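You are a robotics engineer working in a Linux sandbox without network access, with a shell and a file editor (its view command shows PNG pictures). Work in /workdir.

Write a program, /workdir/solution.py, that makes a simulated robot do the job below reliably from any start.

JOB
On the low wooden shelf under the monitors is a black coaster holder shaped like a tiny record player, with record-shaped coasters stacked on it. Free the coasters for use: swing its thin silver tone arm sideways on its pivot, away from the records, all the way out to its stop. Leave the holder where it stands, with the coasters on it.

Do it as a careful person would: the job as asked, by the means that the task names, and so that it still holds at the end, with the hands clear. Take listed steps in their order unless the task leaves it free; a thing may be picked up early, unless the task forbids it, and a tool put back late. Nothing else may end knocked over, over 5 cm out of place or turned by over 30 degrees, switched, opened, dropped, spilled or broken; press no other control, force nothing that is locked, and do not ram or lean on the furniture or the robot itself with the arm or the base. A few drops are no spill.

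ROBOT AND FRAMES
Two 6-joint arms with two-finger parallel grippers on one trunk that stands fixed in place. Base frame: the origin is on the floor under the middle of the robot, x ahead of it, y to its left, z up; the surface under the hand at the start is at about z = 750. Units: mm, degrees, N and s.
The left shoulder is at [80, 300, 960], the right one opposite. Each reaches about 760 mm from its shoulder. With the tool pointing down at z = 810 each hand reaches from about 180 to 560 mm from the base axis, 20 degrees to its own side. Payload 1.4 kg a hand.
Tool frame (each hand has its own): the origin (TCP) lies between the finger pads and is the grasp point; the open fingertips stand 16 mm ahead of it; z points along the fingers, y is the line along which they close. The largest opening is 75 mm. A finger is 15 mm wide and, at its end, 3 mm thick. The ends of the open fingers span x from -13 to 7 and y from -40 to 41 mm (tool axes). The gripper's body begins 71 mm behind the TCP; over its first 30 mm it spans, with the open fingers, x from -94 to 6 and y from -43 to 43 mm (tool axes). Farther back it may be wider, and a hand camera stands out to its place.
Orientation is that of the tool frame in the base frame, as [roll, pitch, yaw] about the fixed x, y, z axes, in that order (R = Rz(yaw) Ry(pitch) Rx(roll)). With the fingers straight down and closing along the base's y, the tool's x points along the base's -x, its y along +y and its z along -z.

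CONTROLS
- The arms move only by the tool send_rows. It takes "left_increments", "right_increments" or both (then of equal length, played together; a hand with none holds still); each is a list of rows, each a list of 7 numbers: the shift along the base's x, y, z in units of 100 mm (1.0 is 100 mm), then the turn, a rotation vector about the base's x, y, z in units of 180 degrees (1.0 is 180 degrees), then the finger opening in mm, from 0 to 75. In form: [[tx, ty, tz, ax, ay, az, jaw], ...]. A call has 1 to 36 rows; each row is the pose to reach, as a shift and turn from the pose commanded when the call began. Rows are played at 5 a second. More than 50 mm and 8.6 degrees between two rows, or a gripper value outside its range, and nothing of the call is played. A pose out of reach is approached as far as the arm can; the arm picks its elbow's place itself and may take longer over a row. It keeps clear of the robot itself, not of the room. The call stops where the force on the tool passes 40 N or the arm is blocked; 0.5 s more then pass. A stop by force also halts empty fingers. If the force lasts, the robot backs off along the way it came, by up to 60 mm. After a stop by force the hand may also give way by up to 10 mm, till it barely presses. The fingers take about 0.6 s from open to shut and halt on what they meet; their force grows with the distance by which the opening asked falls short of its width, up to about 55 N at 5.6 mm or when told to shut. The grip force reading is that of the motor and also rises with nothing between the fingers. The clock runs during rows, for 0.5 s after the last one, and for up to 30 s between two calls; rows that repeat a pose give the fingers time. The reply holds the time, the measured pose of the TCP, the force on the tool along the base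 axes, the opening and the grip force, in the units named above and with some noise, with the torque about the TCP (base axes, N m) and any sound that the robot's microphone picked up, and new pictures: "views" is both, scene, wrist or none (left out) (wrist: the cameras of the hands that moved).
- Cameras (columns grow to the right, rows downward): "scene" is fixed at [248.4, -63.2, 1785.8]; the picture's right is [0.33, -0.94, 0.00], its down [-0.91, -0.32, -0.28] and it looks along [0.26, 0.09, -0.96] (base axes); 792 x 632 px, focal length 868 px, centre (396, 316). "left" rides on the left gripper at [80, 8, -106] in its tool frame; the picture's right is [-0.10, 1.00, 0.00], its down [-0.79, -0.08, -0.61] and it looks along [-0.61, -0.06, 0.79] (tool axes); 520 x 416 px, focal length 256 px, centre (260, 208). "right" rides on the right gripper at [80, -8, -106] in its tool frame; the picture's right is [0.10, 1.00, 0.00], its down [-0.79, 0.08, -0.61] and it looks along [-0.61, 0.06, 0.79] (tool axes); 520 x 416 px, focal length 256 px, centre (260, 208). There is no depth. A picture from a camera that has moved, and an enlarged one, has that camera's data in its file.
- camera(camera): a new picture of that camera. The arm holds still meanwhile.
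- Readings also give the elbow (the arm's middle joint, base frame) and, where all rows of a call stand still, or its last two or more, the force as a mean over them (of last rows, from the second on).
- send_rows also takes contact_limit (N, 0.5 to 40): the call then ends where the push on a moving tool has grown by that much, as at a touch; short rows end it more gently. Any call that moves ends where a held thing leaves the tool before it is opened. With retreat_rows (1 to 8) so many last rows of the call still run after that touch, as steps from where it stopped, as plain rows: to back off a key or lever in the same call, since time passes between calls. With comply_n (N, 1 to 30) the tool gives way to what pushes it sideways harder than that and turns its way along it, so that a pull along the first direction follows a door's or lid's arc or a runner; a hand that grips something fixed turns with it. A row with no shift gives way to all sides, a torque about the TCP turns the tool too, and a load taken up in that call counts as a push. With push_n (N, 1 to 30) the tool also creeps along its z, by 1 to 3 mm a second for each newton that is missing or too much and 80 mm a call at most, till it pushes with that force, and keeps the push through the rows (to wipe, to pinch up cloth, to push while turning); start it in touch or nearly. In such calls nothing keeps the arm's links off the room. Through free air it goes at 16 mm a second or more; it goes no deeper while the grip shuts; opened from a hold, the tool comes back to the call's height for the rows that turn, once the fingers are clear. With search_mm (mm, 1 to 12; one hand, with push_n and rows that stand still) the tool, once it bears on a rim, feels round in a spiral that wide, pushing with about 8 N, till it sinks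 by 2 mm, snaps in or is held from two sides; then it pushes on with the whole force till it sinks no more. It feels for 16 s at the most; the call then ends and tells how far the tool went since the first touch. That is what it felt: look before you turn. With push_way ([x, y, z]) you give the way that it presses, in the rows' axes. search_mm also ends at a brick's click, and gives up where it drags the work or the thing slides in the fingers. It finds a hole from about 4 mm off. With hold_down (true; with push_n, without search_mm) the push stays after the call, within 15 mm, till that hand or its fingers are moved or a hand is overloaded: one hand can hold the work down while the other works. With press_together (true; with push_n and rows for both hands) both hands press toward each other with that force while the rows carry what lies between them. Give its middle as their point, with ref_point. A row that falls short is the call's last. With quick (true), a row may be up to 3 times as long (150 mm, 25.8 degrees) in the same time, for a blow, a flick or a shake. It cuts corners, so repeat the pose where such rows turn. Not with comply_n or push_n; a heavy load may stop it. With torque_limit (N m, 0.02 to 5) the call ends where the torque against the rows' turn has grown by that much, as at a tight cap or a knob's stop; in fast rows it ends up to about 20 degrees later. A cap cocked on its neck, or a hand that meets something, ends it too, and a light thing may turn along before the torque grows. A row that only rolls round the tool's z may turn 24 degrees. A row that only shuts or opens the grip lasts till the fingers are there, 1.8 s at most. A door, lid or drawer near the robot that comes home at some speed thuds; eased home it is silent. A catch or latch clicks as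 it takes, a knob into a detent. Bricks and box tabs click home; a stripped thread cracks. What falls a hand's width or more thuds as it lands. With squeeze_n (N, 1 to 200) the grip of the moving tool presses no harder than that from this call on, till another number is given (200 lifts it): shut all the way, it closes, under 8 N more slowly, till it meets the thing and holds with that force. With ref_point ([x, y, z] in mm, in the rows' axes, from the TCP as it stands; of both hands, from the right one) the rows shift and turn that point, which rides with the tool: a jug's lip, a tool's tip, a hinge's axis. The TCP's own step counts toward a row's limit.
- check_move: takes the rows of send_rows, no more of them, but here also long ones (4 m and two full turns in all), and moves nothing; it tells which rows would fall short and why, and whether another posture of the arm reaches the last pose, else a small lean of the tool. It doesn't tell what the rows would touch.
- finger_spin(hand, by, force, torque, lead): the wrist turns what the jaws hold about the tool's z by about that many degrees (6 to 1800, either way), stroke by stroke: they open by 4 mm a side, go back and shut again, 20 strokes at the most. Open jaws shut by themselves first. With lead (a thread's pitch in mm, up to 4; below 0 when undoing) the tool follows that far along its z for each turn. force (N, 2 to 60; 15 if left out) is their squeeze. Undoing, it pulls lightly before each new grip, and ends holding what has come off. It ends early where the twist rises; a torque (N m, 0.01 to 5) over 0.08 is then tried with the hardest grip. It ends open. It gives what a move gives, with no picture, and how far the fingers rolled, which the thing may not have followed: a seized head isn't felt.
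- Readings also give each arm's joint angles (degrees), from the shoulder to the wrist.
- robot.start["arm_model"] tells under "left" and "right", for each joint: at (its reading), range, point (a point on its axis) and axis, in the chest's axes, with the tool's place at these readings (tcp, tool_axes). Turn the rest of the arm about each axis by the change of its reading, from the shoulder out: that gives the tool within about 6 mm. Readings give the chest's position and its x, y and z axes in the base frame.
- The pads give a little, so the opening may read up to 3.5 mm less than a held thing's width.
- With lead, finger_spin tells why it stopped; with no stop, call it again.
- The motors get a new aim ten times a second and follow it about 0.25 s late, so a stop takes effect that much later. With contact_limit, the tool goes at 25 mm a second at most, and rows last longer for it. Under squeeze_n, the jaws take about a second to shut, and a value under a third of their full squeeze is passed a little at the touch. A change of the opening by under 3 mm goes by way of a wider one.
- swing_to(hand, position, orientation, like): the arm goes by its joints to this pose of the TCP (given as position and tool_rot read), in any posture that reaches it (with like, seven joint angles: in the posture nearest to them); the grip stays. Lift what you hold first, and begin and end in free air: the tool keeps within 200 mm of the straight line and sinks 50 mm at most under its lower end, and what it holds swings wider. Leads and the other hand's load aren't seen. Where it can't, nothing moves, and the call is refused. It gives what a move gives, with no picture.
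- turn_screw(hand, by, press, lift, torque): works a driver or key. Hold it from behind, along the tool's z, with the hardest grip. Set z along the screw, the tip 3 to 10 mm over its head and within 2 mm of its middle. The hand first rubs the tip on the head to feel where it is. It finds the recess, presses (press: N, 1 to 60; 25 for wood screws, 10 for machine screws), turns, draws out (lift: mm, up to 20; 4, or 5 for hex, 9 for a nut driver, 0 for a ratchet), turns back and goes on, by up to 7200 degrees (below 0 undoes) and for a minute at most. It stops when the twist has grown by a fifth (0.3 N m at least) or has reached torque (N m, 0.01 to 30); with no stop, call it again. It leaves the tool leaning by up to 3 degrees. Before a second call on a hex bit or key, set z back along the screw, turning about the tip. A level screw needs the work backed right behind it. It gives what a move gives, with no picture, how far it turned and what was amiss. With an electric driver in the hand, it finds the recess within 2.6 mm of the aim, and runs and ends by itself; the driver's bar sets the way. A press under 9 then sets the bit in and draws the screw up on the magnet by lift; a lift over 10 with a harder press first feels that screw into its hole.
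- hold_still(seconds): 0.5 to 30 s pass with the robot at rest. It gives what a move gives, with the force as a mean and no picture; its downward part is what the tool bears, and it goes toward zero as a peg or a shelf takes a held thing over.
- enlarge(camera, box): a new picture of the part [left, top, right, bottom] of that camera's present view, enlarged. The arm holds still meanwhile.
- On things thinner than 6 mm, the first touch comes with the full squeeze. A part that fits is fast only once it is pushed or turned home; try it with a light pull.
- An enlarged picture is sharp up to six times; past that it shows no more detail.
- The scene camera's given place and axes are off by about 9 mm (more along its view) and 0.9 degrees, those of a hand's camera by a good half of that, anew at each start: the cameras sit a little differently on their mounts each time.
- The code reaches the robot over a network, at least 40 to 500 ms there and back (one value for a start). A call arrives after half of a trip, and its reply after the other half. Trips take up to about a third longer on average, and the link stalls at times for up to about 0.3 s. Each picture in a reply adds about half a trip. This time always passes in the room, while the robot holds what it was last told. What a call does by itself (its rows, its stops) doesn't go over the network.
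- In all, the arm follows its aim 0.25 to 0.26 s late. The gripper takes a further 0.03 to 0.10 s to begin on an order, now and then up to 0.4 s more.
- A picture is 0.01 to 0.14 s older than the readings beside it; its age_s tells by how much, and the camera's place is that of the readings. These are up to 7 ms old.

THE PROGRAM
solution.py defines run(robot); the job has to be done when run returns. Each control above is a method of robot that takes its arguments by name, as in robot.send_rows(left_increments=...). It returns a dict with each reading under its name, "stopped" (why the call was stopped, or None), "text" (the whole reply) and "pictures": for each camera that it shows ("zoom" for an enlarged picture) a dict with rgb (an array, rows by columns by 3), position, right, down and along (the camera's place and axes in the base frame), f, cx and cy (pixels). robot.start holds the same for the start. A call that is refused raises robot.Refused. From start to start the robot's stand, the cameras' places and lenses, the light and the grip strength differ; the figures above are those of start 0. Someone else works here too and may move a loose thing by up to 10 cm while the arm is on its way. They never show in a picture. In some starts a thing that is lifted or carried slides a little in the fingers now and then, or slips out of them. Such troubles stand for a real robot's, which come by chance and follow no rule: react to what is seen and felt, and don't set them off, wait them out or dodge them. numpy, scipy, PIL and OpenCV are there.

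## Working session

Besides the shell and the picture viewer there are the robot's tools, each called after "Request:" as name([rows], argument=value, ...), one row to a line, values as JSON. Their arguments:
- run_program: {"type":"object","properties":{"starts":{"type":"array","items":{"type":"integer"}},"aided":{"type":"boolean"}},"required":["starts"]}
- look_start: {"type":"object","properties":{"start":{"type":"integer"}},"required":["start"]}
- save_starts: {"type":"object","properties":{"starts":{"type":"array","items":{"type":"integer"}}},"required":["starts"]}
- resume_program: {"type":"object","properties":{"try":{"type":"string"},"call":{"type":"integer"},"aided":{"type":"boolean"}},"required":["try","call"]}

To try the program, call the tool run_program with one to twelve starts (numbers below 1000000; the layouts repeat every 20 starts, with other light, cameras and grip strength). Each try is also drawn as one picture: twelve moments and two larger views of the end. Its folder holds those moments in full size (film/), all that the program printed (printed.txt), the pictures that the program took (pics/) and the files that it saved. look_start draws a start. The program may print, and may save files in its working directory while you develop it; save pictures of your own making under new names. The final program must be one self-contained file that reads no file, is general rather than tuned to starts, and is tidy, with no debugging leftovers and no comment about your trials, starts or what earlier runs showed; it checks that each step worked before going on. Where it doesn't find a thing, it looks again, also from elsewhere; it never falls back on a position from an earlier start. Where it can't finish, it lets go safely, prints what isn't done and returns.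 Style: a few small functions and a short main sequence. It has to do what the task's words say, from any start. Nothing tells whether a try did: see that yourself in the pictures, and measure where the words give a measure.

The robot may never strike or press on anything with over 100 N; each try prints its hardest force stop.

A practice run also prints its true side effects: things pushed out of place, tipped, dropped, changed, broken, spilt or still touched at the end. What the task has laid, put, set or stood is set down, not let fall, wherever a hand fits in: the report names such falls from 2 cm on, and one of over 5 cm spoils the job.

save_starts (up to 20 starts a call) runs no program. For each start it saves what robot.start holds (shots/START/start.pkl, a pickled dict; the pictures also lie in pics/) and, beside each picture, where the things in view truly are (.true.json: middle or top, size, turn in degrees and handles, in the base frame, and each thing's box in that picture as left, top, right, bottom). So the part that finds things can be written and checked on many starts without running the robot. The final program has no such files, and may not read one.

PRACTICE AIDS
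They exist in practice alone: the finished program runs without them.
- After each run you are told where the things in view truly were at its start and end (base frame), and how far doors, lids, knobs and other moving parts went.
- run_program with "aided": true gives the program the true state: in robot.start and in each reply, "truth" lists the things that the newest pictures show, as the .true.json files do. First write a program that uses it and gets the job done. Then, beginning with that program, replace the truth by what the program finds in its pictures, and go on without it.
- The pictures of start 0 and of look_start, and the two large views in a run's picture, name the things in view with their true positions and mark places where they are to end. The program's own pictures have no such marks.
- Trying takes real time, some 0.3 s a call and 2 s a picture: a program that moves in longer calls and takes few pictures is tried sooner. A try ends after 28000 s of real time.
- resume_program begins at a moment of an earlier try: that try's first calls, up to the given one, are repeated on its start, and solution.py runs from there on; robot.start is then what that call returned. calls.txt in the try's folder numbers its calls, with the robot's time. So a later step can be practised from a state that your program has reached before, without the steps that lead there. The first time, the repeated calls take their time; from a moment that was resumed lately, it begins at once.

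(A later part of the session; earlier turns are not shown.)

Request:
run_program(starts=[1,4,7,11,12,14,16,17])

```text
start 1: the program ran to its end; ended at 7 s after 9 calls; force stops 0; side effects: tone arm was not taken as far as it goes; picture: runs/005_start1/film.png
truly, at the start (base frame, mm): tone arm middle [660.0, -3.0, 902.0], turned to 0.0 degrees (shut 0.0, open 75.0); cord sleeve middle [366.0, 349.0, 758.0], turned -87.0 degrees; headphone lead middle [453.0, 353.0, 758.0]; keyboard keypad enter key middle [437.0, -209.0, 759.0], slid to -0.0 (shut 0.0, open 2.0); keyboard keypad dot key middle [429.0, -190.0, 759.0], slid to -0.0 (shut 0.0, open 2.0); keyboard keypad plus key middle [474.0, -211.0, 759.0], slid to -0.0 (shut 0.0, open 2.0); keyboard keypad three key middle [447.0, -191.0, 759.0], slid to -0.0 (shut 0.0, open 2.0); upright mouse middle [498.0, -395.0, 792.0], turned -102.0 degrees; mouse mat middle [496.0, -363.0, 751.0], turned -94.0 degrees; keyboard keypad six key middle [466.0, -192.0, 759.0], slid to -0.0 (shut 0.0, open 2.0); keyboard control key middle [450.0, 184.0, 759.0], slid to -0.0 (shut 0.0, open 2.0); keyboard keypad minus key middle [502.0, -213.0, 759.0], slid to -0.0 (shut 0.0, open 2.0); keyboard keypad two key middle [448.0, -173.0, 759.0], slid to -0.0 (shut 0.0, open 2.0); keyboard keypad nine key middle [484.0, -193.0, 759.0], slid to -0.0 (shut 0.0, open 2.0); keyboard keypad zero key middle [430.0, -163.0, 759.0], slid to -0.0 (shut 0.0, open 2.0); keyboard keypad five key middle [467.0, -174.0, 759.0], slid to -0.0 (shut 0.0, open 2.0)
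truly, at the end (base frame, mm): tone arm middle [660.0, -3.0, 902.0], turned to 0.0 degrees (shut 0.0, open 75.0); keyboard keypad enter key middle [437.0, -209.0, 759.0], slid to -0.0 (shut 0.0, open 2.0); keyboard keypad dot key middle [429.0, -190.0, 759.0], slid to -0.0 (shut 0.0, open 2.0); keyboard keypad plus key middle [474.0, -211.0, 759.0], slid to -0.0 (shut 0.0, open 2.0); keyboard keypad three key middle [447.0, -191.0, 759.0], slid to -0.0 (shut 0.0, open 2.0); upright mouse middle [498.0, -395.0, 792.0], turned -102.0 degrees; mouse mat middle [496.0, -363.0, 751.0], turned -94.0 degrees; keyboard keypad six key middle [466.0, -192.0, 759.0], slid to -0.0 (shut 0.0, open 2.0); keyboard keypad minus key middle [502.0, -213.0, 759.0], slid to -0.0 (shut 0.0, open 2.0); keyboard keypad two key middle [448.0, -173.0, 759.0], slid to -0.0 (shut 0.0, open 2.0); keyboard keypad nine key middle [484.0, -193.0, 759.0], slid to -0.0 (shut 0.0, open 2.0); keyboard keypad zero key middle [430.0, -163.0, 759.0], slid to -0.0 (shut 0.0, open 2.0); keyboard keypad five key middle [467.0, -174.0, 759.0], slid to -0.0 (shut 0.0, open 2.0); keyboard play key middle [518.0, -214.0, 759.0], slid to -0.0 (shut 0.0, open 2.0); keyboard keypad eight key middle [485.0, -175.0, 759.0], slid to -0.0 (shut 0.0, open 2.0); keyboard keypad one key middle [449.0, -154.0, 759.0], slid to -0.0 (shut 0.0, open 2.0)
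truly, parts that move: tone arm turns from 0 (shut) to 75 (open) degrees: 0 at the start, 0 to 0 on the way, 0 at the end; keyboard keypad enter key slides from 0 (shut) to 2 (open) mm: -0 at the start, -0 to -0 on the way, -0 at the end; keyboard keypad dot key slides from 0 (shut) to 2 (open) mm: -0 at the start, -0 to -0 on the way, -0 at the end; keyboard keypad plus key slides from 0 (shut) to 2 (open) mm: -0 at the start, -0 to -0 on the way, -0 at the end; keyboard keypad three key slides from 0 (shut) to 2 (open) mm: -0 at the start, -0 to -0 on the way, -0 at the end; keyboard keypad six key slides from 0 (shut) to 2 (open) mm: -0 at the start, -0 to -0 on the way, -0 at the end; keyboard control key slides from 0 (shut) to 2 (open) mm: -0 at the start, -0 to -0 on the way, -0 at the end; keyboard keypad minus key slides from 0 (shut) to 2 (open) mm: -0 at the start, -0 to -0 on the way, -0 at the end

start 4: the program ran to its end; ended at 5 s after 9 calls; force stops 0; side effects: tone arm was not taken as far as it goes; picture: runs/005_start4/film.png
truly, at the start (base frame, mm): tone arm middle [660.0, -3.0, 902.0], turned to 0.0 degrees (shut 0.0, open 75.0); cord sleeve middle [366.0, 349.0, 758.0], turned -87.0 degrees; headphone lead middle [453.0, 353.0, 758.0]; keyboard keypad enter key middle [437.0, -209.0, 759.0], slid to -0.0 (shut 0.0, open 2.0); keyboard keypad dot key middle [429.0, -190.0, 759.0], slid to -0.0 (shut 0.0, open 2.0); keyboard keypad plus key middle [474.0, -211.0, 759.0], slid to -0.0 (shut 0.0, open 2.0); keyboard keypad three key middle [447.0, -191.0, 759.0], slid to -0.0 (shut 0.0, open 2.0); upright mouse middle [498.0, -395.0, 792.0], turned -102.0 degrees; mouse mat middle [496.0, -363.0, 751.0], turned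 -94.0 degrees; keyboard keypad six key middle [466.0, -192.0, 759.0], slid to -0.0 (shut 0.0, open 2.0); keyboard control key middle [450.0, 184.0, 759.0], slid to -0.0 (shut 0.0, open 2.0); keyboard keypad minus key middle [502.0, -213.0, 759.0], slid to -0.0 (shut 0.0, open 2.0); keyboard keypad two key middle [448.0, -173.0, 759.0], slid to -0.0 (shut 0.0, open 2.0); keyboard keypad nine key middle [484.0, -193.0, 759.0], slid to -0.0 (shut 0.0, open 2.0); keyboard keypad zero key middle [430.0, -163.0, 759.0], slid to -0.0 (shut 0.0, open 2.0); keyboard keypad five key middle [467.0, -174.0, 759.0], slid to -0.0 (shut 0.0, open 2.0)
truly, at the end (base frame, mm): tone arm middle [660.0, -3.0, 902.0], turned to 0.0 degrees (shut 0.0, open 75.0); keyboard keypad enter key middle [437.0, -209.0, 759.0], slid to -0.0 (shut 0.0, open 2.0); keyboard keypad dot key middle [429.0, -190.0, 759.0], slid to -0.0 (shut 0.0, open 2.0); keyboard keypad plus key middle [474.0, -211.0, 759.0], slid to -0.0 (shut 0.0, open 2.0); keyboard keypad three key middle [447.0, -191.0, 759.0], slid to -0.0 (shut 0.0, open 2.0); upright mouse middle [498.0, -395.0, 792.0], turned -102.0 degrees; mouse mat middle [496.0, -363.0, 751.0], turned -94.0 degrees; keyboard keypad six key middle [466.0, -192.0, 759.0], slid to -0.0 (shut 0.0, open 2.0); keyboard keypad minus key middle [502.0, -213.0, 759.0], slid to -0.0 (shut 0.0, open 2.0); keyboard keypad two key middle [448.0, -173.0, 759.0], slid to -0.0 (shut 0.0, open 2.0); keyboard keypad nine key middle [484.0, -193.0, 759.0], slid to -0.0 (shut 0.0, open 2.0); keyboard keypad zero key middle [430.0, -163.0, 759.0], slid to -0.0 (shut 0.0, open 2.0); keyboard keypad five key middle [467.0, -174.0, 759.0], slid to -0.0 (shut 0.0, open 2.0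); keyboard play key middle [518.0, -214.0, 759.0], slid to -0.0 (shut 0.0, open 2.0); keyboard keypad star key middle [503.0, -194.0, 759.0], slid to -0.0 (shut 0.0, open 2.0); keyboard keypad eight key middle [485.0, -175.0, 759.0], slid to -0.0 (shut 0.0, open 2.0)
truly, parts that move: tone arm turns from 0 (shut) to 75 (open) degrees: 0 at the start, 0 to 0 on the way, 0 at the end; keyboard keypad enter key slides from 0 (shut) to 2 (open) mm: -0 at the start, -0 to -0 on the way, -0 at the end; keyboard keypad dot key slides from 0 (shut) to 2 (open) mm: -0 at the start, -0 to -0 on the way, -0 at the end; keyboard keypad plus key slides from 0 (shut) to 2 (open) mm: -0 at the start, -0 to -0 on the way, -0 at the end; keyboard keypad three key slides from 0 (shut) to 2 (open) mm: -0 at the start, -0 to -0 on the way, -0 at the end; keyboard keypad six key slides from 0 (shut) to 2 (open) mm: -0 at the start, -0 to -0 on the way, -0 at the end; keyboard control key slides from 0 (shut) to 2 (open) mm: -0 at the start, -0 to -0 on the way, -0 at the end; keyboard keypad minus key slides from 0 (shut) to 2 (open) mm: -0 at the start, -0 to -0 on the way, -0 at the end

start 7: the program ran to its end; ended at 6 s after 9 calls; force stops 0; side effects: tone arm was not taken as far as it goes; picture: runs/005_start7/film.png
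truly, at the start (base frame, mm): tone arm middle [660.0, -3.0, 902.0], turned to 0.0 degrees (shut 0.0, open 75.0); cord sleeve middle [366.0, 349.0, 758.0], turned -87.0 degrees; headphone lead middle [453.0, 353.0, 758.0]; keyboard keypad enter key middle [437.0, -209.0, 759.0], slid to -0.0 (shut 0.0, open 2.0); keyboard keypad dot key middle [429.0, -190.0, 759.0], slid to -0.0 (shut 0.0, open 2.0); keyboard keypad plus key middle [474.0, -211.0, 759.0], slid to -0.0 (shut 0.0, open 2.0); keyboard keypad three key middle [447.0, -191.0, 759.0], slid to -0.0 (shut 0.0, open 2.0); upright mouse middle [498.0, -395.0, 792.0], turned -102.0 degrees; mouse mat middle [496.0, -363.0, 751.0], turned -94.0 degrees; keyboard control key middle [450.0, 184.0, 759.0], slid to -0.0 (shut 0.0, open 2.0); keyboard keypad six key middle [466.0, -192.0, 759.0], slid to -0.0 (shut 0.0, open 2.0); keyboard keypad minus key middle [502.0, -213.0, 759.0], slid to -0.0 (shut 0.0, open 2.0); keyboard keypad two key middle [448.0, -173.0, 759.0], slid to -0.0 (shut 0.0, open 2.0); keyboard keypad nine key middle [484.0, -193.0, 759.0], slid to -0.0 (shut 0.0, open 2.0); keyboard keypad zero key middle [430.0, -163.0, 759.0], slid to -0.0 (shut 0.0, open 2.0); keyboard shift key middle [468.0, 176.0, 759.0], slid to -0.0 (shut 0.0, open 2.0)
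truly, at the end (base frame, mm): tone arm middle [660.0, -3.0, 902.0], turned to 0.0 degrees (shut 0.0, open 75.0); keyboard keypad enter key middle [437.0, -209.0, 759.0], slid to -0.0 (shut 0.0, open 2.0); keyboard keypad dot key middle [429.0, -190.0, 759.0], slid to -0.0 (shut 0.0, open 2.0); keyboard keypad plus key middle [474.0, -211.0, 759.0], slid to -0.0 (shut 0.0, open 2.0); keyboard keypad three key middle [447.0, -191.0, 759.0], slid to -0.0 (shut 0.0, open 2.0); upright mouse middle [498.0, -395.0, 792.0], turned -102.0 degrees; mouse mat middle [496.0, -363.0, 751.0], turned -94.0 degrees; keyboard keypad six key middle [466.0, -192.0, 759.0], slid to -0.0 (shut 0.0, open 2.0); keyboard keypad minus key middle [502.0, -213.0, 759.0], slid to -0.0 (shut 0.0, open 2.0); keyboard keypad two key middle [448.0, -173.0, 759.0], slid to -0.0 (shut 0.0, open 2.0); keyboard keypad nine key middle [484.0, -193.0, 759.0], slid to -0.0 (shut 0.0, open 2.0); keyboard keypad zero key middle [430.0, -163.0, 759.0], slid to -0.0 (shut 0.0, open 2.0); keyboard keypad five key middle [467.0, -174.0, 759.0], slid to -0.0 (shut 0.0, open 2.0); keyboard play key middle [518.0, -214.0, 759.0], slid to -0.0 (shut 0.0, open 2.0); keyboard keypad eight key middle [485.0, -175.0, 759.0], slid to -0.0 (shut 0.0, open 2.0); keyboard keypad one key middle [449.0, -154.0, 759.0], slid to -0.0 (shut 0.0, open 2.0)
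truly, parts that move: tone arm turns from 0 (shut) to 75 (open) degrees: 0 at the start, 0 to 0 on the way, 0 at the end; keyboard keypad enter key slides from 0 (shut) to 2 (open) mm: -0 at the start, -0 to -0 on the way, -0 at the end; keyboard keypad dot key slides from 0 (shut) to 2 (open) mm: -0 at the start, -0 to -0 on the way, -0 at the end; keyboard keypad plus key slides from 0 (shut) to 2 (open) mm: -0 at the start, -0 to -0 on the way, -0 at the end; keyboard keypad three key slides from 0 (shut) to 2 (open) mm: -0 at the start, -0 to -0 on the way, -0 at the end; keyboard control key slides from 0 (shut) to 2 (open) mm: -0 at the start, -0 to -0 on the way, -0 at the end; keyboard keypad six key slides from 0 (shut) to 2 (open) mm: -0 at the start, -0 to -0 on the way, -0 at the end; keyboard keypad minus key slides from 0 (shut) to 2 (open) mm: -0 at the start, -0 to -0 on the way, -0 at the end

start 11: the program ran to its end; ended at 6 s after 9 calls; force stops 0; side effects: tone arm was not taken as far as it goes; picture: runs/005_start11/film.png
truly, at the start (base frame, mm): tone arm middle [710.0, -3.0, 902.0], turned to 0.0 degrees (shut 0.0, open 75.0); cord sleeve middle [416.0, 349.0, 758.0], turned -87.0 degrees; headphone lead middle [503.0, 353.0, 758.0]; keyboard keypad enter key middle [487.0, -209.0, 759.0], slid to -0.0 (shut 0.0, open 2.0); keyboard keypad dot key middle [479.0, -190.0, 759.0], slid to -0.0 (shut 0.0, open 2.0); keyboard keypad three key middle [497.0, -191.0, 759.0], slid to -0.0 (shut 0.0, open 2.0); keyboard keypad plus key middle [524.0, -211.0, 759.0], slid to -0.0 (shut 0.0, open 2.0); keyboard control key middle [500.0, 184.0, 759.0], slid to -0.0 (shut 0.0, open 2.0); keyboard keypad six key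 middle [516.0, -192.0, 759.0], slid to -0.0 (shut 0.0, open 2.0); keyboard keypad zero key middle [480.0, -163.0, 759.0], slid to -0.0 (shut 0.0, open 2.0); keyboard keypad two key middle [498.0, -173.0, 759.0], slid to -0.0 (shut 0.0, open 2.0); upright mouse middle [548.0, -395.0, 792.0], turned -102.0 degrees; mouse mat middle [546.0, -363.0, 751.0], turned -94.0 degrees; keyboard keypad nine key middle [534.0, -193.0, 759.0], slid to -0.0 (shut 0.0, open 2.0); keyboard keypad five key middle [517.0, -174.0, 759.0], slid to -0.0 (shut 0.0, open 2.0); keyboard shift key middle [518.0, 176.0, 759.0], slid to -0.0 (shut 0.0, open 2.0)
truly, at the end (base frame, mm): tone arm middle [710.0, -3.0, 902.0], turned to 0.0 degrees (shut 0.0, open 75.0); keyboard keypad enter key middle [487.0, -209.0, 759.0], slid to -0.0 (shut 0.0, open 2.0); keyboard keypad dot key middle [479.0, -190.0, 759.0], slid to -0.0 (shut 0.0, open 2.0); keyboard keypad three key middle [497.0, -191.0, 759.0], slid to -0.0 (shut 0.0, open 2.0); keyboard keypad plus key middle [524.0, -211.0, 759.0], slid to -0.0 (shut 0.0, open 2.0); keyboard keypad six key middle [516.0, -192.0, 759.0], slid to -0.0 (shut 0.0, open 2.0); keyboard keypad zero key middle [480.0, -163.0, 759.0], slid to -0.0 (shut 0.0, open 2.0); keyboard keypad two key middle [498.0, -173.0, 759.0], slid to -0.0 (shut 0.0, open 2.0); upright mouse middle [548.0, -395.0, 792.0], turned -102.0 degrees; mouse mat middle [546.0, -363.0, 751.0], turned -94.0 degrees; keyboard keypad nine key middle [534.0, -193.0, 759.0], slid to -0.0 (shut 0.0, open 2.0); keyboard keypad five key middle [517.0, -174.0, 759.0], slid to -0.0 (shut 0.0, open 2.0); keyboard keypad minus key middle [552.0, -213.0, 759.0], slid to -0.0 (shut 0.0, open 2.0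); keyboard keypad one key middle [499.0, -154.0, 759.0], slid to -0.0 (shut 0.0, open 2.0); cord sleeve middle [416.0, 349.0, 758.0], turned -87.0 degrees; keyboard keypad eight key middle [535.0, -175.0, 759.0], slid to -0.0 (shut 0.0, open 2.0)
truly, parts that move: tone arm turns from 0 (shut) to 75 (open) degrees: 0 at the start, 0 to 0 on the way, 0 at the end; keyboard keypad enter key slides from 0 (shut) to 2 (open) mm: -0 at the start, -0 to -0 on the way, -0 at the end; keyboard keypad dot key slides from 0 (shut) to 2 (open) mm: -0 at the start, -0 to -0 on the way, -0 at the end; keyboard keypad three key slides from 0 (shut) to 2 (open) mm: -0 at the start, -0 to -0 on the way, -0 at the end; keyboard keypad plus key slides from 0 (shut) to 2 (open) mm: -0 at the start, -0 to -0 on the way, -0 at the end; keyboard control key slides from 0 (shut) to 2 (open) mm: -0 at the start, -0 to -0 on the way, -0 at the end; keyboard keypad six key slides from 0 (shut) to 2 (open) mm: -0 at the start, -0 to -0 on the way, -0 at the end; keyboard keypad zero key slides from 0 (shut) to 2 (open) mm: -0 at the start, -0 to -0 on the way, -0 at the end

start 12: the program ran to its end; ended at 6 s after 9 calls; force stops 0; side effects: tone arm was not taken as far as it goes; picture: runs/005_start12/film.png
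truly, at the start (base frame, mm): tone arm middle [660.0, -3.0, 902.0], turned to 0.0 degrees (shut 0.0, open 75.0); cord sleeve middle [366.0, 349.0, 758.0], turned -87.0 degrees; headphone lead middle [453.0, 353.0, 758.0]; keyboard keypad enter key middle [437.0, -209.0, 759.0], slid to -0.0 (shut 0.0, open 2.0); keyboard keypad dot key middle [429.0, -190.0, 759.0], slid to -0.0 (shut 0.0, open 2.0); keyboard keypad plus key middle [474.0, -211.0, 759.0], slid to -0.0 (shut 0.0, open 2.0); keyboard keypad three key middle [447.0, -191.0, 759.0], slid to -0.0 (shut 0.0, open 2.0); upright mouse middle [498.0, -395.0, 792.0], turned -102.0 degrees; mouse mat middle [496.0, -363.0, 751.0], turned -94.0 degrees; keyboard control key middle [450.0, 184.0, 759.0], slid to -0.0 (shut 0.0, open 2.0); keyboard keypad six key middle [466.0, -192.0, 759.0], slid to -0.0 (shut 0.0, open 2.0); keyboard keypad two key middle [448.0, -173.0, 759.0], slid to -0.0 (shut 0.0, open 2.0); keyboard keypad nine key middle [484.0, -193.0, 759.0], slid to -0.0 (shut 0.0, open 2.0); keyboard shift key middle [468.0, 176.0, 759.0], slid to -0.0 (shut 0.0, open 2.0); keyboard keypad zero key middle [430.0, -163.0, 759.0], slid to -0.0 (shut 0.0, open 2.0); keyboard keypad five key middle [467.0, -174.0, 759.0], slid to -0.0 (shut 0.0, open 2.0)
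truly, at the end (base frame, mm): tone arm middle [660.0, -3.0, 902.0], turned to 0.0 degrees (shut 0.0, open 75.0); keyboard keypad enter key middle [437.0, -209.0, 759.0], slid to -0.0 (shut 0.0, open 2.0); keyboard keypad dot key middle [429.0, -190.0, 759.0], slid to -0.0 (shut 0.0, open 2.0); keyboard keypad plus key middle [474.0, -211.0, 759.0], slid to -0.0 (shut 0.0, open 2.0); keyboard keypad three key middle [447.0, -191.0, 759.0], slid to -0.0 (shut 0.0, open 2.0); upright mouse middle [498.0, -395.0, 792.0], turned -102.0 degrees; mouse mat middle [496.0, -363.0, 751.0], turned -94.0 degrees; keyboard keypad six key middle [466.0, -192.0, 759.0], slid to -0.0 (shut 0.0, open 2.0); keyboard keypad two key middle [448.0, -173.0, 759.0], slid to -0.0 (shut 0.0, open 2.0); keyboard keypad nine key middle [484.0, -193.0, 759.0], slid to -0.0 (shut 0.0, open 2.0); keyboard keypad zero key middle [430.0, -163.0, 759.0], slid to -0.0 (shut 0.0, open 2.0); keyboard keypad five key middle [467.0, -174.0, 759.0], slid to -0.0 (shut 0.0, open 2.0); keyboard play key middle [518.0, -214.0, 759.0], slid to -0.0 (shut 0.0, open 2.0); keyboard keypad star key middle [503.0, -194.0, 759.0], slid to -0.0 (shut 0.0, open 2.0); keyboard keypad eight key middle [485.0, -175.0, 759.0], slid to -0.0 (shut 0.0, open 2.0); keyboard keypad one key middle [449.0, -154.0, 759.0], slid to -0.0 (shut 0.0, open 2.0)
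truly, parts that move: tone arm turns from 0 (shut) to 75 (open) degrees: 0 at the start, 0 to 0 on the way, 0 at the end; keyboard keypad enter key slides from 0 (shut) to 2 (open) mm: -0 at the start, -0 to -0 on the way, -0 at the end; keyboard keypad dot key slides from 0 (shut) to 2 (open) mm: -0 at the start, -0 to -0 on the way, -0 at the end; keyboard keypad plus key slides from 0 (shut) to 2 (open) mm: -0 at the start, -0 to -0 on the way, -0 at the end; keyboard keypad three key slides from 0 (shut) to 2 (open) mm: -0 at the start, -0 to -0 on the way, -0 at the end; keyboard control key slides from 0 (shut) to 2 (open) mm: -0 at the start, -0 to -0 on the way, -0 at the end; keyboard keypad six key slides from 0 (shut) to 2 (open) mm: -0 at the start, -0 to -0 on the way, -0 at the end; keyboard keypad two key slides from 0 (shut) to 2 (open) mm: -0 at the start, -0 to -0 on the way, -0 at the end

start 14: the program ran to its end; ended at 5 s after 9 calls; force stops 0; side effects: tone arm was not taken as far as it goes; picture: runs/005_start14/film.png
truly, at the start (base frame, mm): tone arm middle [710.0, -3.0, 902.0], turned to 0.0 degrees (shut 0.0, open 75.0); cord sleeve middle [416.0, 349.0, 758.0], turned -87.0 degrees; headphone lead middle [503.0, 353.0, 758.0]; keyboard keypad enter key middle [487.0, -209.0, 759.0], slid to -0.0 (shut 0.0, open 2.0); keyboard keypad dot key middle [479.0, -190.0, 759.0], slid to -0.0 (shut 0.0, open 2.0); keyboard keypad three key middle [497.0, -191.0, 759.0], slid to -0.0 (shut 0.0, open 2.0); keyboard control key middle [500.0, 184.0, 759.0], slid to -0.0 (shut 0.0, open 2.0); keyboard keypad plus key middle [524.0, -211.0, 759.0], slid to -0.0 (shut 0.0, open 2.0); keyboard keypad zero key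 middle [480.0, -163.0, 759.0], slid to -0.0 (shut 0.0, open 2.0); keyboard keypad two key middle [498.0, -173.0, 759.0], slid to -0.0 (shut 0.0, open 2.0); mouse mat middle [546.0, -363.0, 751.0], turned -94.0 degrees; upright mouse middle [548.0, -395.0, 792.0], turned -102.0 degrees; keyboard shift key middle [518.0, 176.0, 759.0], slid to -0.0 (shut 0.0, open 2.0); keyboard function key middle [498.0, 158.0, 759.0], slid to -0.0 (shut 0.0, open 2.0); keyboard keypad one key middle [499.0, -154.0, 759.0], slid to -0.0 (shut 0.0, open 2.0); keyboard keypad minus key middle [552.0, -213.0, 759.0], slid to -0.0 (shut 0.0, open 2.0)
truly, at the end (base frame, mm): tone arm middle [710.0, -3.0, 902.0], turned to 0.0 degrees (shut 0.0, open 75.0); keyboard keypad enter key middle [487.0, -209.0, 759.0], slid to -0.0 (shut 0.0, open 2.0); keyboard keypad dot key middle [479.0, -190.0, 759.0], slid to -0.0 (shut 0.0, open 2.0); keyboard keypad three key middle [497.0, -191.0, 759.0], slid to -0.0 (shut 0.0, open 2.0); keyboard keypad plus key middle [524.0, -211.0, 759.0], slid to -0.0 (shut 0.0, open 2.0); keyboard keypad zero key middle [480.0, -163.0, 759.0], slid to -0.0 (shut 0.0, open 2.0); keyboard keypad two key middle [498.0, -173.0, 759.0], slid to -0.0 (shut 0.0, open 2.0); mouse mat middle [546.0, -363.0, 751.0], turned -94.0 degrees; upright mouse middle [548.0, -395.0, 792.0], turned -102.0 degrees; keyboard keypad one key middle [499.0, -154.0, 759.0], slid to -0.0 (shut 0.0, open 2.0); keyboard keypad minus key middle [552.0, -213.0, 759.0], slid to -0.0 (shut 0.0, open 2.0); cord sleeve middle [416.0, 349.0, 758.0], turned -87.0 degrees; keyboard right arrow key middle [482.0, -130.0, 759.0], slid to -0.0 (shut 0.0, open 2.0); keyboard play key middle [568.0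, -214.0, 759.0], slid to -0.0 (shut 0.0, open 2.0); keyboard down arrow key middle [483.0, -112.0, 759.0], slid to -0.0 (shut 0.0, open 2.0); keyboard up arrow key middle [502.0, -113.0, 759.0], slid to -0.0 (shut 0.0, open 2.0)
truly, parts that move: tone arm turns from 0 (shut) to 75 (open) degrees: 0 at the start, 0 to 0 on the way, 0 at the end; keyboard keypad enter key slides from 0 (shut) to 2 (open) mm: -0 at the start, -0 to -0 on the way, -0 at the end; keyboard keypad dot key slides from 0 (shut) to 2 (open) mm: -0 at the start, -0 to -0 on the way, -0 at the end; keyboard keypad three key slides from 0 (shut) to 2 (open) mm: -0 at the start, -0 to -0 on the way, -0 at the end; keyboard control key slides from 0 (shut) to 2 (open) mm: -0 at the start, -0 to -0 on the way, -0 at the end; keyboard keypad plus key slides from 0 (shut) to 2 (open) mm: -0 at the start, -0 to -0 on the way, -0 at the end; keyboard keypad zero key slides from 0 (shut) to 2 (open) mm: -0 at the start, -0 to -0 on the way, -0 at the end; keyboard keypad two key slides from 0 (shut) to 2 (open) mm: -0 at the start, -0 to -0 on the way, -0 at the end

start 16: the program ran to its end; ended at 6 s after 9 calls; force stops 0; side effects: tone arm was not taken as far as it goes; picture: runs/005_start16/film.png
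truly, at the start (base frame, mm): tone arm middle [710.0, -3.0, 902.0], turned to 0.0 degrees (shut 0.0, open 75.0); cord sleeve middle [416.0, 349.0, 758.0], turned -87.0 degrees; headphone lead middle [503.0, 353.0, 758.0]; keyboard keypad enter key middle [487.0, -209.0, 759.0], slid to -0.0 (shut 0.0, open 2.0); keyboard keypad dot key middle [479.0, -190.0, 759.0], slid to -0.0 (shut 0.0, open 2.0); keyboard keypad three key middle [497.0, -191.0, 759.0], slid to -0.0 (shut 0.0, open 2.0); keyboard control key middle [500.0, 184.0, 759.0], slid to -0.0 (shut 0.0, open 2.0); keyboard keypad plus key middle [524.0, -211.0, 759.0], slid to -0.0 (shut 0.0, open 2.0); keyboard keypad zero key middle [480.0, -163.0, 759.0], slid to -0.0 (shut 0.0, open 2.0); keyboard keypad six key middle [516.0, -192.0, 759.0], slid to -0.0 (shut 0.0, open 2.0); keyboard keypad two key middle [498.0, -173.0, 759.0], slid to -0.0 (shut 0.0, open 2.0); mouse mat middle [546.0, -363.0, 751.0], turned -94.0 degrees; keyboard shift key middle [518.0, 176.0, 759.0], slid to -0.0 (shut 0.0, open 2.0); upright mouse middle [548.0, -395.0, 792.0], turned -102.0 degrees; keyboard function key middle [498.0, 158.0, 759.0], slid to -0.0 (shut 0.0, open 2.0); keyboard keypad five key middle [517.0, -174.0, 759.0], slid to -0.0 (shut 0.0, open 2.0)
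truly, at the end (base frame, mm): tone arm middle [710.0, -3.0, 902.0], turned to 0.0 degrees (shut 0.0, open 75.0); keyboard keypad enter key middle [487.0, -209.0, 759.0], slid to -0.0 (shut 0.0, open 2.0); keyboard keypad dot key middle [479.0, -190.0, 759.0], slid to -0.0 (shut 0.0, open 2.0); keyboard keypad three key middle [497.0, -191.0, 759.0], slid to -0.0 (shut 0.0, open 2.0); keyboard keypad plus key middle [524.0, -211.0, 759.0], slid to -0.0 (shut 0.0, open 2.0); keyboard keypad zero key middle [480.0, -163.0, 759.0], slid to -0.0 (shut 0.0, open 2.0); keyboard keypad six key middle [516.0, -192.0, 759.0], slid to -0.0 (shut 0.0, open 2.0); keyboard keypad two key middle [498.0, -173.0, 759.0], slid to -0.0 (shut 0.0, open 2.0); mouse mat middle [546.0, -363.0, 751.0], turned -94.0 degrees; upright mouse middle [548.0, -395.0, 792.0], turned -102.0 degrees; keyboard keypad five key middle [517.0, -174.0, 759.0], slid to -0.0 (shut 0.0, open 2.0); keyboard keypad nine key middle [534.0, -193.0, 759.0], slid to -0.0 (shut 0.0, open 2.0); keyboard keypad one key middle [499.0, -154.0, 759.0], slid to -0.0 (shut 0.0, open 2.0); keyboard keypad minus key middle [552.0, -213.0, 759.0], slid to -0.0 (shut 0.0, open 2.0); cord sleeve middle [416.0, 349.0, 758.0], turned -87.0 degrees; keyboard keypad eight key middle [535.0, -175.0, 759.0], slid to -0.0 (shut 0.0, open 2.0)
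truly, parts that move: tone arm turns from 0 (shut) to 75 (open) degrees: 0 at the start, 0 to 0 on the way, 0 at the end; keyboard keypad enter key slides from 0 (shut) to 2 (open) mm: -0 at the start, -0 to -0 on the way, -0 at the end; keyboard keypad dot key slides from 0 (shut) to 2 (open) mm: -0 at the start, -0 to -0 on the way, -0 at the end; keyboard keypad three key slides from 0 (shut) to 2 (open) mm: -0 at the start, -0 to -0 on the way, -0 at the end; keyboard control key slides from 0 (shut) to 2 (open) mm: -0 at the start, -0 to -0 on the way, -0 at the end; keyboard keypad plus key slides from 0 (shut) to 2 (open) mm: -0 at the start, -0 to -0 on the way, -0 at the end; keyboard keypad zero key slides from 0 (shut) to 2 (open) mm: -0 at the start, -0 to -0 on the way, -0 at the end; keyboard keypad six key slides from 0 (shut) to 2 (open) mm: -0 at the start, -0 to -0 on the way, -0 at the end

start 17: the program ran to its end; ended at 7 s after 9 calls; force stops 0; side effects: tone arm was not taken as far as it goes; picture: runs/005_start17/film.png
truly, at the start (base frame, mm): tone arm middle [710.0, -3.0, 902.0], turned to 0.0 degrees (shut 0.0, open 75.0); cord sleeve middle [416.0, 349.0, 758.0], turned -87.0 degrees; headphone lead middle [503.0, 353.0, 758.0]; keyboard keypad enter key middle [487.0, -209.0, 759.0], slid to -0.0 (shut 0.0, open 2.0); keyboard keypad dot key middle [479.0, -190.0, 759.0], slid to -0.0 (shut 0.0, open 2.0); keyboard keypad three key middle [497.0, -191.0, 759.0], slid to -0.0 (shut 0.0, open 2.0); keyboard keypad plus key middle [524.0, -211.0, 759.0], slid to -0.0 (shut 0.0, open 2.0); keyboard control key middle [500.0, 184.0, 759.0], slid to -0.0 (shut 0.0, open 2.0); keyboard keypad six key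 middle [516.0, -192.0, 759.0], slid to -0.0 (shut 0.0, open 2.0); keyboard keypad zero key middle [480.0, -163.0, 759.0], slid to -0.0 (shut 0.0, open 2.0); keyboard keypad two key middle [498.0, -173.0, 759.0], slid to -0.0 (shut 0.0, open 2.0); mouse mat middle [546.0, -363.0, 751.0], turned -94.0 degrees; upright mouse middle [548.0, -395.0, 792.0], turned -102.0 degrees; keyboard keypad nine key middle [534.0, -193.0, 759.0], slid to -0.0 (shut 0.0, open 2.0); keyboard keypad five key middle [517.0, -174.0, 759.0], slid to -0.0 (shut 0.0, open 2.0); keyboard shift key middle [518.0, 176.0, 759.0], slid to -0.0 (shut 0.0, open 2.0)
truly, at the end (base frame, mm): tone arm middle [710.0, -3.0, 902.0], turned to 0.0 degrees (shut 0.0, open 75.0); keyboard keypad enter key middle [487.0, -209.0, 759.0], slid to -0.0 (shut 0.0, open 2.0); keyboard keypad dot key middle [479.0, -190.0, 759.0], slid to -0.0 (shut 0.0, open 2.0); keyboard keypad three key middle [497.0, -191.0, 759.0], slid to -0.0 (shut 0.0, open 2.0); keyboard keypad plus key middle [524.0, -211.0, 759.0], slid to -0.0 (shut 0.0, open 2.0); keyboard keypad six key middle [516.0, -192.0, 759.0], slid to -0.0 (shut 0.0, open 2.0); keyboard keypad zero key middle [480.0, -163.0, 759.0], slid to -0.0 (shut 0.0, open 2.0); keyboard keypad two key middle [498.0, -173.0, 759.0], slid to -0.0 (shut 0.0, open 2.0); mouse mat middle [546.0, -363.0, 751.0], turned -94.0 degrees; upright mouse middle [548.0, -395.0, 792.0], turned -102.0 degrees; keyboard keypad nine key middle [534.0, -193.0, 759.0], slid to -0.0 (shut 0.0, open 2.0); keyboard keypad five key middle [517.0, -174.0, 759.0], slid to -0.0 (shut 0.0, open 2.0); keyboard keypad minus key middle [552.0, -213.0, 759.0], slid to -0.0 (shut 0.0, open 2.0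); keyboard keypad one key middle [499.0, -154.0, 759.0], slid to -0.0 (shut 0.0, open 2.0); cord sleeve middle [416.0, 349.0, 758.0], turned -87.0 degrees; keyboard keypad eight key middle [535.0, -175.0, 759.0], slid to -0.0 (shut 0.0, open 2.0)
truly, parts that move: tone arm turns from 0 (shut) to 75 (open) degrees: 0 at the start, 0 to 0 on the way, 0 at the end; keyboard keypad enter key slides from 0 (shut) to 2 (open) mm: -0 at the start, -0 to -0 on the way, -0 at the end; keyboard keypad dot key slides from 0 (shut) to 2 (open) mm: -0 at the start, -0 to -0 on the way, -0 at the end; keyboard keypad three key slides from 0 (shut) to 2 (open) mm: -0 at the start, -0 to -0 on the way, -0 at the end; keyboard keypad plus key slides from 0 (shut) to 2 (open) mm: -0 at the start, -0 to -0 on the way, -0 at the end; keyboard control key slides from 0 (shut) to 2 (open) mm: -0 at the start, -0 to -0 on the way, -0 at the end; keyboard keypad six key slides from 0 (shut) to 2 (open) mm: -0 at the start, -0 to -0 on the way, -0 at the end; keyboard keypad zero key slides from 0 (shut) to 2 (open) mm: -0 at the start, -0 to -0 on the way, -0 at the end
```

```bash
cd /workdir && ls && cat percep.py && cat common.txt && cat solution.py
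```

```text
P.npy
cal.pkl
cal.py
common.txt
geo.py
kin.py
m.png
m2.png
m_all.png
m_crop.png
m_rect.png
m_tri.png
mont.py
percep.py
pics
runs
shots
solution.py
start0
tools.py
tri.py
import cv2
import numpy as np
from scipy.ndimage import gaussian_filter1d, map_coordinates
from scipy.optimize import least_squares
from scipy.spatial.transform import Rotation

# The holder's own frame (mm): origin in the middle of the top record, z up, x toward its back.
# A holder state is [position (3), rotation vector (3, degrees), tone arm angle] in the base frame.
RINGS = ((12.1, (1, 0, -1)), (18.05, (0, 1, 0)), (24.6, (0, -1, 0)))  # radius, colour mix that rises there
PIVOT = np.array([41.0, -57.0, 0.0])
RODS = (((0, 0, 8), (0, 0, 17), 6.0),  # ends from the pivot, and radius: cap, inner rod, outer rod, head
        ((-10, 2, 11), (-39, 7.3, 10.5), 2.75),
        ((-46, 11, 10), (-64, 28, 9.5), 2.75),
        ((-68, 32, 9), (-72, 37.5, 9), 4.0))
SILVER = (-0.4, 0, 1)  # colour mix in which silver stands out from wood and from black
UP = np.array([0.0, 0.0, 1.0])


def unit(v):
    return v / np.linalg.norm(v, axis=-1, keepdims=True)


def turn(degrees):
    return Rotation.from_rotvec(degrees, degrees=True).as_matrix()


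def to_base(holder, points):
    return points @ turn(holder[3:6]).T + holder[:3]


def to_holder(holder, points):
    return (points - holder[:3]) @ turn(holder[3:6])


def swung(points, angle):
    """Points given from the pivot of the resting tone arm, in the holder's frame once it is swung."""
    return points @ turn(angle * UP).T + PIVOT


def project(pic, points):
    x, y, z = ((points - pic["position"]) @ pic[axis] for axis in ("right", "down", "along"))
    return np.stack([pic["cx"] + pic["f"] * x / z, pic["cy"] + pic["f"] * y / z], -1)


def ray(pic, u, v):
    return pic["along"] + ((u - pic["cx"]) * pic["right"] + (v - pic["cy"]) * pic["down"]) / pic["f"]


def sample(image, pixels):
    return map_coordinates(image, [pixels[..., 1] - 0.5, pixels[..., 0] - 0.5], order=1, cval=np.nan)


def find_label(pic):
    """Rough middle of the record's label: a purple patch ringed by orange, then yellow. None if unseen."""
    hue, sat, val = cv2.split(cv2.cvtColor(pic["rgb"], cv2.COLOR_RGB2HSV))
    vivid = (sat > 80) & (val > 45)
    purple = vivid & (hue > 128) & (hue < 168)
    orange = vivid & ((hue < 17) | (hue > 174))
    yellow = vivid & (hue > 18) & (hue < 40)
    count, patches, stats, middles = cv2.connectedComponentsWithStats(purple.astype(np.uint8))
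    angles = np.linspace(0, 2 * np.pi, 48, endpoint=False)
    circle = np.stack([np.cos(angles), np.sin(angles)], -1)
    best, found = 0.35, None
    for k in np.flatnonzero(stats[1:, cv2.CC_STAT_AREA] > 25) + 1:
        spread, axes = np.linalg.eigh(np.cov(np.nonzero(patches == k)[::-1]))
        radii = 2 * np.sqrt(np.maximum(spread, 0.1))
        rim, middle = circle * radii @ axes.T, middles[k] + 0.5
        score = np.nansum(sample(orange * 1.0, middle + 1.25 * rim) * sample(yellow * 1.0, middle + 1.75 * rim)) / 48
        if score > best:
            best, found = score, pic["position"] + ray(pic, *middle) * pic["f"] * RINGS[0][0] / radii[1]
    return found


def outline(holder):
    """The model's lines as (points, directions, colour mix, half width), in the base frame."""
    angles = np.linspace(0, 2 * np.pi, 72, endpoint=False)
    spokes = np.stack([np.cos(angles), np.sin(angles), 0 * angles], -1)
    lines = [(radius * spokes, np.cross(UP, spokes), mix, 0) for radius, mix in RINGS]
    for start, end, radius in RODS:
        start, end = swung(np.array([start, end]), holder[6])
        points = np.linspace(start, end, 12)
        lines.append((points, np.tile(unit(end - start), (12, 1)), SILVER, radius))
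    return [(to_base(holder, p), d @ turn(holder[3:6]).T, mix, half) for p, d, mix, half in lines]


def match_line(pic, line, span):
    """Where the picture shows each point of a line, within span mm: pixels, normals and strengths."""
    points, directions, mix, half = line
    across = unit(np.cross(directions, pic["position"] - points if half else UP))
    step = 0.15
    shifts = np.arange(-span - half, span + half, step)
    pixels = project(pic, points[:, None] + shifts[:, None] * across[:, None])
    slope = gaussian_filter1d(sample(pic["rgb"] @ np.array(mix, float), pixels), 0.45 / step, order=1, axis=1) / step
    slope = np.nan_to_num(slope)
    if half:
        n = round(half / step)
        slope = np.sqrt(np.maximum(slope[:, :-2 * n], 0) * np.maximum(-slope[:, 2 * n:], 0))
        pixels = pixels[:, n:-n]
    along = unit(project(pic, points + directions) - project(pic, points))
    return pixels[np.arange(len(points)), slope.argmax(1)], along[:, ::-1] * (1, -1), slope.max(1)


def refine(pic, guess, parts=slice(None), slack=(20, 20, 20, 2, 2, 3, 10)):
    """Fit the model's lines to the picture. Returns the state and how many points of each line fit."""
    holder = np.array(guess, float)
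    for span in (6, 4, 2, 1.5):
        seen, normals, strength = map(np.concatenate, zip(*(match_line(pic, l, span) for l in outline(holder)[parts])))
        good = strength > 0.1 * np.percentile(strength, 90)

        def misses(state):
            points = np.concatenate([line[0] for line in outline(state)[parts]])
            return np.where(good, np.sum((project(pic, points) - seen) * normals, 1), 0)

        holder = least_squares(lambda s: np.r_[misses(s), (s - guess) / slack], holder,
                               loss="cauchy", f_scale=span / 3, xtol=1e-6, ftol=1e-4).x
    fits = good & (np.abs(misses(holder)) < 1.0)
    return holder, fits[:216].sum(), fits[216:].sum()


def find_tone_arm(pic, holder):
    """The holder's turn and the tone arm's angle that put the model's rods on bright silver."""
    image = cv2.GaussianBlur(pic["rgb"] @ np.array(SILVER), None, 1.0)
    best, found = -np.inf, None
    for yaw in np.arange(-44, 45, 2.0):
        tilt = (Rotation.from_rotvec(holder[3:6], degrees=True) * Rotation.from_euler("z", yaw, degrees=True))
        for angle in np.arange(-3, 80, 3.0):
            state, score = np.r_[holder[:3], tilt.as_rotvec(degrees=True), angle], 0
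            for points, directions, _, half in outline(state)[3:]:
                across = unit(np.cross(directions, pic["position"] - points)) * (half + 2.5)
                left, mid, right = sample(image, project(pic, np.array([points - across, points, points + across])))
                score += np.nansum(np.clip(mid - np.maximum(left, right), -10, 25))
            if score > best:
                best, found = score, state
    return found
import numpy as np, pickle
from scipy.spatial.transform import Rotation as Rot
def ori(yaw,pitch,roll):
    return Rot.from_euler('ZY',[yaw,-pitch],degrees=True)*Rot.from_euler('y',180,degrees=True)*Rot.from_euler('z',roll,degrees=True)
LOG=[]
def go(robot,st,h,P,R,jaw,step=25,views='none'):
    p=np.array(st[h+'_position']);r=Rot.from_euler('xyz',st[h+'_tool_rot'],degrees=True)
    d=np.array(P)-p;w=(R*r.inv()).as_rotvec(degrees=True)
    n=int(max(np.linalg.norm(d)/step,np.linalg.norm(w)/7,1))+1
    rows=[[*(d*k/n/100),*(w*k/n/180),jaw] for k in list(range(1,n+1))+[n,n]]
    st=robot.send_rows(**{h+'_increments':rows},views=views)
    print(h,np.round(P),st[h+'_position'],st[h+'_tool_rot'],st[h+'_contact_force'],st[h+'_joint angles'],st['stopped'])
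    LOG.append(st)
    return st
import numpy as np, pickle
from scipy.spatial.transform import Rotation as Rot
def ori(yaw,pitch,roll):
    return Rot.from_euler('ZY',[yaw,-pitch],degrees=True)*Rot.from_euler('y',180,degrees=True)*Rot.from_euler('z',roll,degrees=True)
LOG=[]
def go(robot,st,h,P,R,jaw,step=25,views='none'):
    p=np.array(st[h+'_position']);r=Rot.from_euler('xyz',st[h+'_tool_rot'],degrees=True)
    d=np.array(P)-p;w=(R*r.inv()).as_rotvec(degrees=True)
    n=int(max(np.linalg.norm(d)/step,np.linalg.norm(w)/7,1))+1
    rows=[[*(d*k/n/100),*(w*k/n/180),jaw] for k in list(range(1,n+1))+[n,n]]
    st=robot.send_rows(**{h+'_increments':rows},views=views)
    print(h,np.round(P),st[h+'_position'],st[h+'_tool_rot'],st[h+'_contact_force'],st[h+'_joint angles'],st['stopped'])
    LOG.append(st)
    return st

def run(robot):
    out=[];box=[140,120,380,312]
    out.append(robot.enlarge(camera='left',box=box))
    for k in range(3):
        st=robot.send_rows(left_increments=[[-.08,-.06,.12,0,0,0,75],[-.16,-.12,.24,0,0,0,75]],views='wrist')
        out.append(st)
        out.append(robot.enlarge(camera='left',box=box))
    st=robot.send_rows(left_increments=[[0,0,0,0,0,0,0]]*4,views='none')
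    out.append(robot.enlarge(camera='left',box=box))
    sc=robot.start['pictures']['scene']
    pickle.dump((robot.start,out),open('log.pkl','wb'))
```

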